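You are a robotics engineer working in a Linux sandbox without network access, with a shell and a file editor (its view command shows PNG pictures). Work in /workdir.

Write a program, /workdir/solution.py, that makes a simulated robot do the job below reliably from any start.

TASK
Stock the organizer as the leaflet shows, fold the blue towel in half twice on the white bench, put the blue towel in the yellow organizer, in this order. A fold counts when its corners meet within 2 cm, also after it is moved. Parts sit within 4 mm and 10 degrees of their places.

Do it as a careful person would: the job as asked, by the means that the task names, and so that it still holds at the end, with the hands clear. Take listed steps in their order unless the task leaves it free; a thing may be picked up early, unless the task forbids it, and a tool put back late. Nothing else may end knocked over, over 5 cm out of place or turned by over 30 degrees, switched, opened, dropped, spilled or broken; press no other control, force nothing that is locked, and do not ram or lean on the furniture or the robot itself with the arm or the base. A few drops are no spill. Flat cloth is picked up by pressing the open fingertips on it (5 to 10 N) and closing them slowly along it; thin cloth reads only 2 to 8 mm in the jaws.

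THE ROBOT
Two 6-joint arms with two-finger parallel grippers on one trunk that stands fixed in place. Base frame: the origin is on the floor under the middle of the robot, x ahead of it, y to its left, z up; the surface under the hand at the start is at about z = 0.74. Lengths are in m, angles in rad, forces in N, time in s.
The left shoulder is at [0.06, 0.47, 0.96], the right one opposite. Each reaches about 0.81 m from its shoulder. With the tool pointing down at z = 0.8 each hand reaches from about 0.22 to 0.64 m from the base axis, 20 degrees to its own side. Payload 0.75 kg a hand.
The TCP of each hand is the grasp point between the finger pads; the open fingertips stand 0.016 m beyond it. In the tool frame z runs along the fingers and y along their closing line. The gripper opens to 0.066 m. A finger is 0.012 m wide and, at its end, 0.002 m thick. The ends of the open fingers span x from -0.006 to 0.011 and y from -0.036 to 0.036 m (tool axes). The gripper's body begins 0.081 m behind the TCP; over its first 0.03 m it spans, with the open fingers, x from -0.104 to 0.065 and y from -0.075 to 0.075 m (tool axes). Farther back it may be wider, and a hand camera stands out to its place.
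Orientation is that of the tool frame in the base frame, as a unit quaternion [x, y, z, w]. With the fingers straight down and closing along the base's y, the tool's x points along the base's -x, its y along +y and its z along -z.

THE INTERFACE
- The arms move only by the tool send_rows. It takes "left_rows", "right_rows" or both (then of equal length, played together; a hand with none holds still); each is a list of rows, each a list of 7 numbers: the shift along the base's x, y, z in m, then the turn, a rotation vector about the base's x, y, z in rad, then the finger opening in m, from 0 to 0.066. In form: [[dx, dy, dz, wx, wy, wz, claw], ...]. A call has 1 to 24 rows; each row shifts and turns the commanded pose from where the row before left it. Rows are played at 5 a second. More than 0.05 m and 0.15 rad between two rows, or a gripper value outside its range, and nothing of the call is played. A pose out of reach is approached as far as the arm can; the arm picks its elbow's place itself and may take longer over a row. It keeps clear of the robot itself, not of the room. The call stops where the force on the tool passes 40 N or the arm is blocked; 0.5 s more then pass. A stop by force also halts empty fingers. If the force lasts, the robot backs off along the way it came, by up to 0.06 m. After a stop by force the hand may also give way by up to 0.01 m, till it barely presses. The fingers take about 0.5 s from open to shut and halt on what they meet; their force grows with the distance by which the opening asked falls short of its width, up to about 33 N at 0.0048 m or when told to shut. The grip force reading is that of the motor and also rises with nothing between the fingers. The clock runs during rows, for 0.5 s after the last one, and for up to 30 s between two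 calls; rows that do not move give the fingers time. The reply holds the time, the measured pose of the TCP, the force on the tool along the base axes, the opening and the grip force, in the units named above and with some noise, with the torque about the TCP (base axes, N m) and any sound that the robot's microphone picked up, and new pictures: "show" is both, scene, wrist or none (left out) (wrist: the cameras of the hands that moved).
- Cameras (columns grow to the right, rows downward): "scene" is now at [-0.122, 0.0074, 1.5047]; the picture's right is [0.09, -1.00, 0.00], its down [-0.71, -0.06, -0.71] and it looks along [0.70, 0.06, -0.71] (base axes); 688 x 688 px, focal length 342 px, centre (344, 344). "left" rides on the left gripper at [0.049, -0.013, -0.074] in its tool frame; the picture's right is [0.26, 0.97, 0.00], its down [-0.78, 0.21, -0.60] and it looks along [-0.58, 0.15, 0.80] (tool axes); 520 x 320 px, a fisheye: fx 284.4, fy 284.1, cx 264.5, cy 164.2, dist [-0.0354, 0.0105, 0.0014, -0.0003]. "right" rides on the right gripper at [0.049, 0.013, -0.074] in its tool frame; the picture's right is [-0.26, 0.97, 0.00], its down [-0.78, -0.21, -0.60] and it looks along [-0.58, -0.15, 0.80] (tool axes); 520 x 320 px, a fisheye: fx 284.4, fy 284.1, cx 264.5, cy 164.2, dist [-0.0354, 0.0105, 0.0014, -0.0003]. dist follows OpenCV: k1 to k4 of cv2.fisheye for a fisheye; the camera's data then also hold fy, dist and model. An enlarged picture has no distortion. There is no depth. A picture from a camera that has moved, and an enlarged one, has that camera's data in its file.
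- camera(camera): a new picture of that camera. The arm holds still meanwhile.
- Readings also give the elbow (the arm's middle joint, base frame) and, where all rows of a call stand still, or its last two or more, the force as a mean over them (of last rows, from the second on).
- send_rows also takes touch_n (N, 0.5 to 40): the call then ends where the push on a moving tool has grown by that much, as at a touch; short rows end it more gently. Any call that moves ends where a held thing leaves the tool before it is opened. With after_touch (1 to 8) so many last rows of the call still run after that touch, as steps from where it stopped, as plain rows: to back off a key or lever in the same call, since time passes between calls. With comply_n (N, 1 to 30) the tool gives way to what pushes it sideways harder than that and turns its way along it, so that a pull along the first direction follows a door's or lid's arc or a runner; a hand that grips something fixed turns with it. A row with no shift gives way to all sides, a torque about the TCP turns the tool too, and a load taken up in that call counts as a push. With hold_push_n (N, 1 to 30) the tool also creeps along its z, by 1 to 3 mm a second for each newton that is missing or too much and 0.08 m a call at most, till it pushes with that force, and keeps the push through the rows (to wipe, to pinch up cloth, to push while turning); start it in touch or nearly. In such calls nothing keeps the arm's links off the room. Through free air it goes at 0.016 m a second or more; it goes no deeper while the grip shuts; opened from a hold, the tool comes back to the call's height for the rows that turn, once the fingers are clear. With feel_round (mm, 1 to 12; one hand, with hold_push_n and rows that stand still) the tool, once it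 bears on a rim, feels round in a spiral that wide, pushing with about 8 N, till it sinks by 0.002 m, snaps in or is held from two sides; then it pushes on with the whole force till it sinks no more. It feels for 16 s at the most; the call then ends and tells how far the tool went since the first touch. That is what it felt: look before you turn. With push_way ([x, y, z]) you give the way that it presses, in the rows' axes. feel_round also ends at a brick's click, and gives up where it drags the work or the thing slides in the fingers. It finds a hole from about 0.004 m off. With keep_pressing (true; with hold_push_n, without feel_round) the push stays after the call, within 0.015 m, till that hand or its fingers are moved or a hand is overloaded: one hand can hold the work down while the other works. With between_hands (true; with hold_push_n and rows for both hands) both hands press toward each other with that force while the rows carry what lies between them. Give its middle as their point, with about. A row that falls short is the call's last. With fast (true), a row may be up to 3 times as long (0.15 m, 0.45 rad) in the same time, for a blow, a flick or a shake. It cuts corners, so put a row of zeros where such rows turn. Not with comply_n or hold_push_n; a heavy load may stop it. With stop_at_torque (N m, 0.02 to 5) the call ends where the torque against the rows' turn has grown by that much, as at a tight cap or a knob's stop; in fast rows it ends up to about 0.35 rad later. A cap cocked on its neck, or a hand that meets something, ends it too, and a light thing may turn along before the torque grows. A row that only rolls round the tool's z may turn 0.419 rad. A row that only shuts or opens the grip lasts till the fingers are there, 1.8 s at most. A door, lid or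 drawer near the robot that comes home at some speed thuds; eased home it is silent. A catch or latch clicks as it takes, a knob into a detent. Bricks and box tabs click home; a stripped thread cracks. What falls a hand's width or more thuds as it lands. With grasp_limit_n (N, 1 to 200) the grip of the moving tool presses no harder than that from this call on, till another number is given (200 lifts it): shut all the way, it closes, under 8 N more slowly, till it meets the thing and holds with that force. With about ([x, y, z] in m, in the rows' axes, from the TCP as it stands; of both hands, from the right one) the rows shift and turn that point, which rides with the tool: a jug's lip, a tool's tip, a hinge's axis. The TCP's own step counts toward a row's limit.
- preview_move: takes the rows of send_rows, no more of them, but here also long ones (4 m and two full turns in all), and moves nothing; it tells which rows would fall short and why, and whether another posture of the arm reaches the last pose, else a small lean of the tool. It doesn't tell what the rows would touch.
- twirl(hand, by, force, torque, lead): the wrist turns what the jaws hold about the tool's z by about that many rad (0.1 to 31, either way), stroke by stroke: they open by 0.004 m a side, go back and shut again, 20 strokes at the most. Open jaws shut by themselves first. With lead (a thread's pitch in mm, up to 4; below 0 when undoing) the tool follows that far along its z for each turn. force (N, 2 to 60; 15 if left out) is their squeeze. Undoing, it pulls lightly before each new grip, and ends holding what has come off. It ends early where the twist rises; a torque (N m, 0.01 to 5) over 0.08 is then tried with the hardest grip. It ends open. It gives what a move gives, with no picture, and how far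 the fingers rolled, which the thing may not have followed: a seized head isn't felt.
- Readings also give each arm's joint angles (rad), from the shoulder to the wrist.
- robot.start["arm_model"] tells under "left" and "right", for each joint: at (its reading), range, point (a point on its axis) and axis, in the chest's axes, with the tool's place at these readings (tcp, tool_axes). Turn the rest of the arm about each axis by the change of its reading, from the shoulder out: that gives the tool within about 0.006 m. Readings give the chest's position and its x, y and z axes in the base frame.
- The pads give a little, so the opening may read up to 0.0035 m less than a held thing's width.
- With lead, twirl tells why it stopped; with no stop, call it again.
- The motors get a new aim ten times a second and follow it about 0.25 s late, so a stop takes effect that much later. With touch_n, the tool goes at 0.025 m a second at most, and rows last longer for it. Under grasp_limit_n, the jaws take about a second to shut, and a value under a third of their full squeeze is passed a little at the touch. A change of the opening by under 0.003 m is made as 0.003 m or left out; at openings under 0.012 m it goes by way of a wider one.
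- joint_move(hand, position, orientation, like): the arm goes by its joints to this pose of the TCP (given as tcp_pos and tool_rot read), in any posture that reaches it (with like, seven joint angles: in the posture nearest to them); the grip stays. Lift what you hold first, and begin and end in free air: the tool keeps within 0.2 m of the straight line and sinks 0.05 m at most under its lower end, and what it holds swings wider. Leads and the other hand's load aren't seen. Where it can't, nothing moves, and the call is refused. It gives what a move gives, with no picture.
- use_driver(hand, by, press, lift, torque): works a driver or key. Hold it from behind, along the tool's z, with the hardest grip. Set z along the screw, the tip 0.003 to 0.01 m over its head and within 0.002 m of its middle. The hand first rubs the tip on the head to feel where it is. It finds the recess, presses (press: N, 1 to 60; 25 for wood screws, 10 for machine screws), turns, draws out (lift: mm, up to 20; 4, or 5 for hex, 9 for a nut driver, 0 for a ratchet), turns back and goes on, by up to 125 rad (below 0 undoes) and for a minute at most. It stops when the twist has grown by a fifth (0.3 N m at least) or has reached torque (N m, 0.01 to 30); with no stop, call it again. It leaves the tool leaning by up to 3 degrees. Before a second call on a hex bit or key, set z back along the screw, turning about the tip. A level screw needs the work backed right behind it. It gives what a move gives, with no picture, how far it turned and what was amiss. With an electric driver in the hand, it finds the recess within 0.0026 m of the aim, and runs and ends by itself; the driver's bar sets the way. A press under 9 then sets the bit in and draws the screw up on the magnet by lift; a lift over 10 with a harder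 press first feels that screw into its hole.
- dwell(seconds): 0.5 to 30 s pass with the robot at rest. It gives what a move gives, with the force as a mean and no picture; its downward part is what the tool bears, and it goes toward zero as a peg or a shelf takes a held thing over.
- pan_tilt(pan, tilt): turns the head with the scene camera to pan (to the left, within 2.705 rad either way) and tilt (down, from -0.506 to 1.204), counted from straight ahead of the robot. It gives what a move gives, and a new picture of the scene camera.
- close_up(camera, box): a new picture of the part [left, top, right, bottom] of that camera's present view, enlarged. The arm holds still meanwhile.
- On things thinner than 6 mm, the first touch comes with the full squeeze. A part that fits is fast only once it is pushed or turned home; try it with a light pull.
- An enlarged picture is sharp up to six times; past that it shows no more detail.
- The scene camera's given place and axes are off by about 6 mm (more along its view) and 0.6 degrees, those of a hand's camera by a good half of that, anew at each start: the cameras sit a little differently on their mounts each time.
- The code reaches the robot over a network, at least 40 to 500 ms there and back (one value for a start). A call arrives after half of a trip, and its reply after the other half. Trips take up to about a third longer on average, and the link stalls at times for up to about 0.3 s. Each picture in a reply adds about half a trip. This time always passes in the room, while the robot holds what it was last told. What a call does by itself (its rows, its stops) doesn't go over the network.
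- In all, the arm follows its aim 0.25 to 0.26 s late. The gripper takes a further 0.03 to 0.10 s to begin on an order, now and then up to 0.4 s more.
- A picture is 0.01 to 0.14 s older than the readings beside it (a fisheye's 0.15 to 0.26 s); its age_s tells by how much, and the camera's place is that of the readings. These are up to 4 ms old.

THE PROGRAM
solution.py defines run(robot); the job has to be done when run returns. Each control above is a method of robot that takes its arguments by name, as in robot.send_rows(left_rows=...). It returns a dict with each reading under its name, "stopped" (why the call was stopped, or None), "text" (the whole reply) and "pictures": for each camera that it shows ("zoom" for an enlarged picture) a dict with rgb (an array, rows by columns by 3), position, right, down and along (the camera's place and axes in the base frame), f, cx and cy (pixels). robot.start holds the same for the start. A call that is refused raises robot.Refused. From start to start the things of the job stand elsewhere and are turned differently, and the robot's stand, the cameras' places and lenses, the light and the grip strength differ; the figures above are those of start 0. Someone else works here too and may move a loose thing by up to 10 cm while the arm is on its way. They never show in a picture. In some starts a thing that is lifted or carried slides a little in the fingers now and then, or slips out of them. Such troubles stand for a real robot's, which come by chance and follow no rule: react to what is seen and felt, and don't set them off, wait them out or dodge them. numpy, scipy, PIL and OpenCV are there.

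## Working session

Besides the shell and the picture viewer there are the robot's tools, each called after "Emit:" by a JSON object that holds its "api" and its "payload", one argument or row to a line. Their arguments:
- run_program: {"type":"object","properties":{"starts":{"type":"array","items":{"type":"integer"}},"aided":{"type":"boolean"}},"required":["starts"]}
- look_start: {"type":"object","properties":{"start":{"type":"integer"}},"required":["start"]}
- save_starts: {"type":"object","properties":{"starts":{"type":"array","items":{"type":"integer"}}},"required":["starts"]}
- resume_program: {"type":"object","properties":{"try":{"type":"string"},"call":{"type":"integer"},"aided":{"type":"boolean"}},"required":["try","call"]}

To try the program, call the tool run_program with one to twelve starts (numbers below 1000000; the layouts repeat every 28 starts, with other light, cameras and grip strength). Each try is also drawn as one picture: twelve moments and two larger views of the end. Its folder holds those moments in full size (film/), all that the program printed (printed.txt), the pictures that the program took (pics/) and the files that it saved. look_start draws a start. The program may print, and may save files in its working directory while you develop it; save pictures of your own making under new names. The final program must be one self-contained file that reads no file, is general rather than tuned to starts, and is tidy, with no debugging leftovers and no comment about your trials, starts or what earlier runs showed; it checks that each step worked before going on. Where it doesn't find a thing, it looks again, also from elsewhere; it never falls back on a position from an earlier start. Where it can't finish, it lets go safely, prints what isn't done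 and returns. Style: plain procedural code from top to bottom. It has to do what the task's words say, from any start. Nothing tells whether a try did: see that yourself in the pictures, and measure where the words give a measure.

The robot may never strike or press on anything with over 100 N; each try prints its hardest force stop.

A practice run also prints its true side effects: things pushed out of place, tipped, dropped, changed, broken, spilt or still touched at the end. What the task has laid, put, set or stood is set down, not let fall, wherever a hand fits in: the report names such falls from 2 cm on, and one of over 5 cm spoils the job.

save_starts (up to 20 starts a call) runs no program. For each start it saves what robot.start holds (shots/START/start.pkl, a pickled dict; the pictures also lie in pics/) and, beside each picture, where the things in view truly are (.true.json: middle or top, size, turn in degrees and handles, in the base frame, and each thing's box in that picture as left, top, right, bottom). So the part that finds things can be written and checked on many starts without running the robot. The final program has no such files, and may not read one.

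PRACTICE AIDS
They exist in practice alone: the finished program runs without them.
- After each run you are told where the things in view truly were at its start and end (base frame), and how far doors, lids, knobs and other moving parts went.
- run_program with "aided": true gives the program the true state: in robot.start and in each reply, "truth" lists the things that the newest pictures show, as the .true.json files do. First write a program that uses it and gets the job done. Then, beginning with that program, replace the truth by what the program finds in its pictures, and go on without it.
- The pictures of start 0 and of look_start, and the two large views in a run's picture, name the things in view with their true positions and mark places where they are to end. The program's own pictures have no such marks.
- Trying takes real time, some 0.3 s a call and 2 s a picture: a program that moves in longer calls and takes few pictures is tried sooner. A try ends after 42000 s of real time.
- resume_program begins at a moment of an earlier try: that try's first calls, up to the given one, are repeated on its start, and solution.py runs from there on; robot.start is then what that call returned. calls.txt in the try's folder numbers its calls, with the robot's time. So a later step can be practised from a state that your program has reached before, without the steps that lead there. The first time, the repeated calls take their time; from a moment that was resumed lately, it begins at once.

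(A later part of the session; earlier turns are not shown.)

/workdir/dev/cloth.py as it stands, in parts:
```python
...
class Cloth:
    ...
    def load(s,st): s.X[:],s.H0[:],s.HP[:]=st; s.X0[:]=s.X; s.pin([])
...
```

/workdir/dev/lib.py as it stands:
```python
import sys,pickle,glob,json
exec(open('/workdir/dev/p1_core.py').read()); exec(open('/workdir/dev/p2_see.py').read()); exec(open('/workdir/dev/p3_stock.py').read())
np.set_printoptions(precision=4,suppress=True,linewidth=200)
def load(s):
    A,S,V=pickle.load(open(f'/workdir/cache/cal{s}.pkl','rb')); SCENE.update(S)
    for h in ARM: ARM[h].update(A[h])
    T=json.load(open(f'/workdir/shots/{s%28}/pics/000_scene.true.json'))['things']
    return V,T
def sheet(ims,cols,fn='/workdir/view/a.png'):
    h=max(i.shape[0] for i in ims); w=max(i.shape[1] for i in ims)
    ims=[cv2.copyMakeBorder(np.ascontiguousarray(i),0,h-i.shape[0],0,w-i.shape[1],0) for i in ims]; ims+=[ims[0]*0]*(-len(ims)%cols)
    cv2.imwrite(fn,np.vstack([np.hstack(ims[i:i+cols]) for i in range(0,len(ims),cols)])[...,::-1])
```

```bash
cd /workdir; tail -n 1 cache/three.log cache/two.log cache/mid.log cache/one.log; for s in 3 4; do echo == $s; grep -v "look pose\|sink\|aimed\|  check" runs/024_start$s/log.txt | cut -c1-130 | awk 'NR>2' | tail -52; done
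```

```text
==> cache/three.log <==
[-317, 11, 135, -222, 156, 74, -60, 207, 94, 33, 59, 152, -108, 43, 174, -11, -24, 35, 51, 134, -89, -83, 127, -20, 11, 60, -5, -15]

==> cache/two.log <==
[-306, 21, 63, -258, 228, 118, -71, 172, 134, -28, 96, 78, -44, 160, 186, -32, 53, 127, 16, -3]

==> cache/mid.log <==
[-334, 203, 140, -136, 168, 99, -48, 156, 96, 34, 137, 50, 60, 129]

==> cache/one.log <==
[-268, 75, 140, -25, 260, 61, -18, 154, 245, 6, -10, -7, 14, 72, 153]
== 3
149       end [-0.8, 0.5, -17.5] [2.1 1.6 3.8]
152 MOVE 3.5 in brass nipple right cost 0.0 (0, 0.018) hole
157   look 1.75 [0.1, 0.4]
162     shut w 0.0202 [0.1, 0.3, -0.2]
165 DROP
169 SEARCH
174 TRUTH se:8/0 se:7/0 se:6/0 se:7/0 lo:292/90 lo:6/0 lo:5/0 lo:5/0 lo:5/0 lo:6/0 lo:5/0 lo:5/0
174 MOVE 4 in brass nipple right cost 0.0 (0, 0.018) hole
185   look 1.82 [0.2, 0.5]
191     shut w 0.0202 [1.1, 0.1, -0.4]
195     over [-0.4, -0.7, -0.0] dfoot [1.0, 0.0, -0.3]
203        True [2.0, -0.0, -6.8]
204       end [1.2, 2.8, -17.2] [2.7 1.6 3.5]
207 NOPLAN 3.5 in brass nipple
207 SEARCH
212 TRUTH se:8/0 se:6/0 se:6/0 se:7/0 lo:396/90 se:7/0 lo:5/0 lo:5/0 lo:5/0 lo:6/0 lo:5/0 lo:5/0
212 NOPLAN 3.5 in brass nipple
212 SEARCH
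212 TRUTH se:8/0 se:6/0 se:6/0 se:7/0 lo:6/90 se:7/0 lo:5/0 lo:5/0 lo:5/0 lo:6/0 lo:5/0 lo:5/0
212 MOVE 3 in black nipple right cost 2.3 (0, 0.018) [ 0.55   -0.19    0.7781]
241   look 1.68 [1.2, 0.3]
248     shut w 0.0254 [-1.0, -0.5, -0.5]
253     stood [-0.6, 0.4, 3.7]
255 MOVE 3.5 in black nipple right cost 2.1 (0, 0.018) [ 0.39   -0.382   0.7844]
272   look 1.55 [-0.6, -0.8]
278     shut w 0.0255 [-0.8, -0.1, 0.8]
283     stood [1.3, 0.3, 0.6]
285 MOVE 2 in black nipple right cost 2.9 (0.3, 0.018) [0.454  0.002  0.7694]
298   look 1.81 [1.5, -1.1]
305     shut w 0.0252 [-0.3, 1.4, 0.2]
312     stood [0.3, -1.5, 0.3]
314 NOPLAN 3.5 in brass nipple
314 SEARCH
320 TRUTH se:8/0 se:6/0 se:6/0 se:7/0 lo:6/90 se:7/0 lo:5/0 lo:8/0 lo:5/0 lo:7/0 lo:7/0 lo:5/0
320 NOPLAN 3.5 in brass nipple
320 SEARCH
320 TRUTH se:8/0 se:6/0 se:6/0 se:7/0 lo:180/90 se:7/0 lo:5/0 lo:8/0 lo:5/0 lo:7/0 lo:7/0 lo:5/0
320 NOPLAN 3.5 in brass nipple
320 SEARCH
320 TRUTH se:8/0 se:6/0 se:6/0 se:7/0 lo:292/90 se:7/0 lo:5/0 lo:8/0 lo:5/0 lo:7/0 lo:7/0 lo:5/0
320 NOPLAN 3.5 in brass nipple
320 SEARCH
320 TRUTH se:8/0 se:6/0 se:6/0 se:7/0 lo:6/90 se:7/0 lo:5/0 lo:8/0 lo:5/0 lo:7/0 lo:7/0 lo:5/0
320 NOPLAN 3.5 in brass nipple
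320 SEARCH
320 TRUTH se:8/0 se:6/0 se:6/0 se:7/0 lo:170/90 se:7/0 lo:5/0 lo:8/0 lo:5/0 lo:7/0 lo:7/0 lo:5/0
320 MOVE 4 in black nipple right cost 3.1 (0.42, 0.018) [ 0.614  -0.478   0.7908]
367   look 1.85 [0.6, -0.2]
375     shut w 0.0255 [-0.9, 0.9, -1.9]
382     stood [2.6, -0.4, 0.1]
384 GIVEUP the 3.5 in brass nipple could not be put into its hole
384 TRUTH se:8/0 se:6/0 se:6/0 se:7/0 lo:170/90 se:7/0 lo:5/0 lo:8/0 lo:5/0 lo:7/0 lo:7/0 lo:7/0
== 4
245     shut w 0.0198 [0.2, -0.7, 0.2]
258     stood [-0.4, -0.4, 3.3]
261 MOVE 2 in brass nipple right cost 0.1 (0, 0.018) hole
270   look 1.61 [4.0, 1.0]
276     shut w 0.0198 [-0.6, 0.9, -1.4]
282     over [-0.7, -0.1, -0.4] dfoot [-0.3, 1.1, -0.7]
292        True [-1.3, -0.4, -7.7]
293       end [0.1, -0.7, -15.5] [0.3 1.5 4.6]
297 MOVE 4 in brass nipple right cost 0.2 (0, 0.018) hole
302   look 0.60 [-1.1, 2.9]
302 SEARCH
307 TRUTH se:5/0 se:4/180 lo:608/90 se:5/0 se:4/0 lo:29/0 lo:4/0 lo:4/0 lo:4/0 lo:4/0 lo:5/0 lo:4/0
307 MOVE 4 in brass nipple right cost 0.2 (0, 0.018) hole
319   look 0.59 [-1.4, 2.1]
319 SEARCH
324 TRUTH se:5/0 se:4/180 lo:608/90 se:5/0 se:4/0 lo:29/0 lo:4/0 lo:4/0 lo:4/0 lo:4/0 lo:5/0 lo:4/0
324 MOVE 4 in brass nipple right cost 0.2 (0, 0.018) hole
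338   look 0.61 [-2.4, 0.1]
338 SEARCH
343 TRUTH se:5/0 se:4/180 lo:608/90 se:5/0 se:4/0 lo:521/0 lo:4/0 lo:4/0 lo:4/0 lo:4/0 lo:5/0 lo:4/0
343 NOPLAN 2.5 in brass nipple
343 SEARCH
343 TRUTH se:5/0 se:4/180 lo:339/90 se:5/0 se:4/0 lo:521/0 lo:4/0 lo:4/0 lo:4/0 lo:4/0 lo:5/0 lo:4/0
343 MOVE 2.5 in brass nipple right cost 0.2 (0, 0.018) hole
362   look 0.70 [7.7, 18.3]
362 SEARCH
368 TRUTH se:5/0 se:4/180 lo:466/90 se:5/0 se:4/0 lo:521/0 lo:4/0 lo:4/0 lo:4/0 lo:4/0 lo:5/0 lo:4/0
368 NOPLAN 2.5 in brass nipple
368 SEARCH
368 TRUTH se:5/0 se:4/180 lo:483/90 se:5/0 se:4/0 lo:521/0 lo:4/0 lo:4/0 lo:4/0 lo:4/0 lo:5/0 lo:4/0
368 NOPLAN 2.5 in brass nipple
368 SEARCH
368 TRUTH se:5/0 se:4/180 lo:339/90 se:5/0 se:4/0 lo:521/0 lo:4/0 lo:4/0 lo:4/0 lo:4/0 lo:5/0 lo:4/0
368 MOVE 2.5 in brass nipple right cost 0.2 (0, 0.018) hole
394   look 0.93 [15.5, 20.9]
394 SEARCH
400 TRUTH se:5/0 se:4/180 lo:400/90 se:5/0 se:4/0 lo:521/0 lo:4/0 lo:4/0 lo:4/0 lo:4/0 lo:5/0 lo:4/0
400 NOPLAN 2.5 in brass nipple
400 SEARCH
400 TRUTH se:5/0 se:4/180 lo:538/90 se:5/0 se:4/0 lo:521/0 lo:4/0 lo:4/0 lo:4/0 lo:4/0 lo:5/0 lo:4/0
400 NOPLAN 2.5 in brass nipple
400 SEARCH
400 TRUTH se:5/0 se:4/180 lo:383/90 se:5/0 se:4/0 lo:521/0 lo:4/0 lo:4/0 lo:4/0 lo:4/0 lo:5/0 lo:4/0
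400 MOVE 1.5 in black nipple right cost 3.4 (0, 0.018) [ 0.518  -0.35    0.7591]
435   look 1.57 [1.5, 1.5]
444     shut w 0.0251 [-0.2, -0.1, -1.8]
451     stood [4.4, 2.4, 5.2]
454 NOPLAN 2.5 in brass nipple
454 SEARCH
460 TRUTH se:5/0 se:4/180 lo:565/90 se:5/0 se:4/0 lo:521/0 lo:2/0 lo:4/0 lo:4/0 lo:4/0 lo:5/0 lo:4/0
460 GIVEUP the 2.5 in brass nipple could not be put into its hole
460 TRUTH se:5/0 se:4/180 lo:565/90 se:5/0 se:4/0 lo:521/0 lo:2/0 lo:4/0 lo:4/0 lo:4/0 lo:5/0 lo:4/0
```

```bash
cd /workdir; cat dev/v11.py; ls runs/024_start3/s*.pkl runs/024_start4/s*.pkl; for s in 6; do echo == $s; grep -v "look pose\|sink\|  check\|shut w" runs/024_start$s/log.txt | cut -c1-100 | awk 'NR>2' | sed -n '30,110p'; done
```

```text
exec(open('/workdir/dev/kv.py').read().split("if __name__")[0])
exec(open('/workdir/dev/p4_towel.py').read())
log=print; mm=lambda v,d=0:np.round(np.array(v)*1e3,d)
def state(r):
    A,S,N,O,L,T,W=pickle.load(open(f'/workdir/runs/{r}/state.pkl','rb'))
    for h in ARM: ARM[h].update(A[h])
    SCENE.update(S); LEAFLET.update(L); TOP.update(T); WHITE.update(W)
for r in ('022_start9','022_start4'):
    state(r); K=kload(glob.glob(f'/workdir/runs/{r}/k*_final.pkl')[0]); print([m['state'][:2] for m in NIPPLES])
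    for t in K['truth']:
        if 'nipple' in t['name'] and t['tilt']>10:
            m=[m for m in NIPPLES if t['name'].startswith(m['kind']) and abs(t['size'][2]-m['length'])<0.003][0]; m['state']='lost'
            V=[without(K['view'],NIPPLES)]
            print(m['name'],t['centre'],best_place(V,m,True),best_place(V,m,False),max((fit_resting(V,m,np.r_[t['centre'][:2],a],0.004) for a in np.arange(0,3.1,0.3)),key=lambda f:f[1]))
runs/024_start3/s015.pkl
runs/024_start3/s018.pkl
runs/024_start3/s024.pkl
runs/024_start3/state.pkl
runs/024_start4/s005.pkl
runs/024_start4/s016.pkl
runs/024_start4/s022.pkl
runs/024_start4/s023.pkl
runs/024_start4/s024.pkl
runs/024_start4/s025.pkl
runs/024_start4/s026.pkl
runs/024_start4/s028.pkl
runs/024_start4/state.pkl
== 6
176     over [-0.3, -0.0, -0.0] dfoot [0.6, 0.4, 0.1]
182       aimed [-0.2, -1.7, 2.2]
185        False [3.5, -1.3, -0.4]
186     over [0.1, 0.3, -0.1] dfoot [-0.3, 0.0, -1.0]
192       aimed [-2.7, -0.5, 2.1]
194        False [-0.9, -0.3, 2.1]
195     over [-0.0, -0.2, -0.0] dfoot [0.3, -0.4, 0.2]
202       aimed [-0.0, -0.4, 4.2]
203        False [1.4, -0.9, 3.6]
212     over [-0.2, -0.2, 0.6] dfoot [0.1, 0.1, 0.2]
219       aimed [-1.0, -1.3, 6.0]
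221        False [-3.0, -2.0, -0.7]
223     over [0.2, 0.4, -0.6] dfoot [-0.4, 0.1, -1.2]
229       aimed [-0.1, 2.0, 3.8]
230        False [1.7, 2.0, 2.0]
232     over [-0.1, -0.1, 0.4] dfoot [0.1, 0.1, 0.2]
238       aimed [0.3, -2.7, 4.3]
242        False [1.4, -1.8, -3.4]
243 BACK
251     stood [4.8, 0.6, 3.3]
259 MOVE 3 in brass nipple right cost 1.2 (0.3, 0.032) hole
271   look 1.99 [0.9, -0.6]
286     over [0.2, -0.3, 1.7] dfoot [1.1, 0.1, 0.2]
293       aimed [0.5, -0.5, 5.6]
294        False [3.5, -0.3, 3.2]
295     over [0.1, 0.1, 0.4] dfoot [-2.2, 0.0, -3.0]
300       aimed [-0.6, -0.4, 5.6]
304        True [0.5, -0.4, -6.6]
305       end [0.0, -0.3, -18.6] [-1.9 -1.2  3. ]
309 MOVE 3.5 in brass nipple right cost 3.7 (0.55, 0.018) hole
321   look 1.99 [1.4, 0.7]
343     over [-0.3, -0.1, 1.8] dfoot [0.8, 0.4, -2.6]
350       aimed [0.6, -0.1, 7.5]
352        False [1.8, 0.5, -0.2]
354     over [0.2, 0.3, 0.5] dfoot [-0.6, 0.0, 0.1]
360       aimed [1.7, -0.4, 10.6]
363        False [3.3, -1.4, -0.5]
364     over [-0.1, -0.1, -0.2] dfoot [0.0, -0.2, 0.0]
368       aimed [-0.8, 1.2, 5.9]
371        False [-1.7, 0.9, -1.5]
381     over [0.1, -0.1, -0.4] dfoot [4.0, 0.5, -2.5]
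388       aimed [1.4, -0.3, 6.6]
390        False [2.8, -0.3, -0.1]
392     over [-0.4, -0.0, 0.3] dfoot [0.4, 0.0, -0.3]
398       aimed [-1.0, 0.4, 7.3]
400        False [-1.0, 0.8, -0.6]
402     over [0.3, 0.2, 0.2] dfoot [-1.0, -0.1, -0.5]
408       aimed [-0.6, 0.6, 4.8]
410        False [1.3, 1.4, 1.2]
419     over [0.1, -0.1, -0.6] dfoot [-0.1, -0.0, 1.3]
425       aimed [0.3, 0.9, 4.7]
427        False [1.2, 0.8, 1.4]
428     over [-0.1, 0.0, 0.7] dfoot [-0.8, 0.0, 0.6]
435       aimed [0.6, 2.8, 7.3]
437        False [1.5, 2.1, -0.6]
438     over [0.0, 0.2, -0.2] dfoot [0.0, -0.1, 0.0]
444       aimed [-1.1, -2.7, 6.5]
446        True [-3.0, -1.4, -6.4]
448       end [-3.2, -3.5, -17.9] [4.5 3.6 3.3]
452 MOVE 4 in brass nipple right cost 6.0 (0.68, 0.018) hole
463   look 1.80 [2.9, 1.5]
481     over [-0.9, -0.7, 2.2] dfoot [2.3, 0.2, -3.6]
488       aimed [-0.4, 1.3, 1.6]
492        False [-0.5, 1.2, -4.3]
493     over None dfoot [-2.1, -0.5, 1.8]
500       aimed [-1.0, -1.3, 4.3]
502        False [0.5, 0.7, -1.9]
503     over None dfoot [-0.8, 0.1, -1.3]
509       aimed [-0.7, 0.8, 9.0]
512        False [1.6, 1.3, 0.7]
524     over [1.4, 1.2, -1.1] dfoot [1.9, 0.1, 1.0]
530       aimed [-0.5, -0.8, 7.6]
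533        False [-0.3, -1.8, -1.2]
534     over None dfoot [-2.5, -1.0, 2.1]
540       aimed [-2.4, 0.1, 6.4]
542        False [-1.5, 2.2, 0.6]
544     over None dfoot [0.0, 0.0, 0.0]
550       aimed [0.3, -0.0, 8.0]
552        False [1.6, 0.9, 0.5]
566     over [0.1, -0.0, 0.0] dfoot [1.8, 0.5, -0.2]
572       aimed [-2.4, -0.5, 8.2]
```

```bash
cd /workdir; cat dev/kv.py; ls runs/024_start6/k*.pkl | wc -l; python3 - <<'E'
import pickle,glob
print([(f[-12:-9],pickle.load(open(f,'rb'))['k']) for f in sorted(glob.glob('runs/024_start6/k*_over.pkl'))])
E
```

```text
# kv.py RUN_start idx... : overlay the believed nipple and holes on kept views
exec(open('/workdir/dev/lib.py').read())
def kload(fn):
    K=pickle.load(open(fn,'rb')); WHITE.update(K['white']); ORGANIZER['pose']=K['org']
    for n,m in zip(NIPPLES,K['nipples']): n.update(m)
    K['view']=read_view(K['cam'],K['hand'],covered(mounted(K['cam'],K['pose']),finger_hulls(K['width']),2)) if K['cam']['rgb'].shape[0]<600 else read_view(K['cam'],'scene'); K['n']=NIPPLES[K['k']]; return K
def poly(im,cam,P,col,k,closed=True): cv2.polylines(im,[(((project(cam,P)+.5)*k-.5)*16).astype(np.int32)],closed,col,1,cv2.LINE_AA,4)
def draw_nipple(im,cam,n,mid,ax,col,k):
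    F=nipple_axes(cam['pos'],mid,ax)[0]; h=n['length']/2; R=n['radius']
    for r in (ring(h,R,range(0,360,10)),ring(h,n['bore'],range(0,360,10)),ring(-h,R,range(0,360,10))): poly(im,cam,mid+np.array(r)@F,col,k)
    for a in (-84,84): poly(im,cam,mid+np.array([ring(z,R,[a])[0] for z in np.linspace(-h,h,8)])@F,col,k,False)
def picture(K,k=1.5,held=None,org=None):
    cam=K['view']; im=cv2.resize((255*(cam['rgb']/255.)**0.7).astype(np.uint8),None,fx=k,fy=k,interpolation=cv2.INTER_CUBIC); n=K['n']; p,A=K['pose']; held=K['held'] if held is None else held
    for m in NIPPLES: poly(im,cam,on_organizer(m['place']+m['hole']*heading(np.linspace(0,6.283,40)).T,BLOCK,org),(0,0,255),k)
    if held is not None: draw_nipple(im,cam,n,p+A@held[0],A@held[1],(0,255,0),k)
    elif n['middle'] is not None: draw_nipple(im,cam,n,n['middle'],n['axis'],(255,0,0),k)
    return im
if __name__=='__main__' and sys.argv[0].endswith('kv.py'):
    ims=[]
    for i in sys.argv[2:]:
        fn=glob.glob(f'/workdir/runs/{sys.argv[1]}/k{int(i):03d}_*')[0]; im=picture(kload(fn)); cv2.putText(im,fn.split('/')[-1],(5,20),0,.7,(255,0,0),2); ims.append(im)
    sheet(ims,2)
57
[('001', 0), ('002', 0), ('004', 1), ('005', 1), ('007', 2), ('008', 2), ('010', 3), ('011', 3), ('012', 3), ('013', 3), ('014', 3), ('015', 3), ('016', 3), ('017', 3), ('018', 3), ('019', 3), ('020', 3), ('021', 3), ('022', 3), ('024', 3), ('025', 3), ('026', 3), ('028', 4), ('029', 4), ('030', 4), ('031', 4), ('032', 4), ('033', 4), ('034', 4), ('035', 4), ('036', 4), ('037', 4), ('038', 4), ('039', 4), ('040', 4), ('042', 5), ('043', 5), ('044', 5), ('045', 5), ('046', 5), ('047', 5), ('048', 5), ('049', 5), ('050', 5), ('051', 5), ('052', 5), ('053', 5), ('054', 5)]
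```

```bash
cd /workdir; wc -l dev/p*.py dev/x_*.py; ls runs | tail -30; ps aux | grep python | head
```

```text
  482 dev/p1_core.py
  372 dev/p2_see.py
  497 dev/p3_stock.py
  229 dev/p4_towel.py
   74 dev/x_dev.py
   61 dev/x_fold.py
 1715 total
018_start1
018_start2
018_start3
018_start4
018_start6
018_start7
018_start8
019_start0
019_start5
019_start7
019_start8
020_start0
020_start1
020_start7
021_start0
021_start1
021_start2
021_start7
022_start0
022_start3
022_start4
022_start6
022_start8
022_start9
023_start6
024_start3
024_start4
024_start6
024_start8
024_start9
agent     9523  0.0  0.0   4320  2624 ?        S    13:06   0:00 grep python
```

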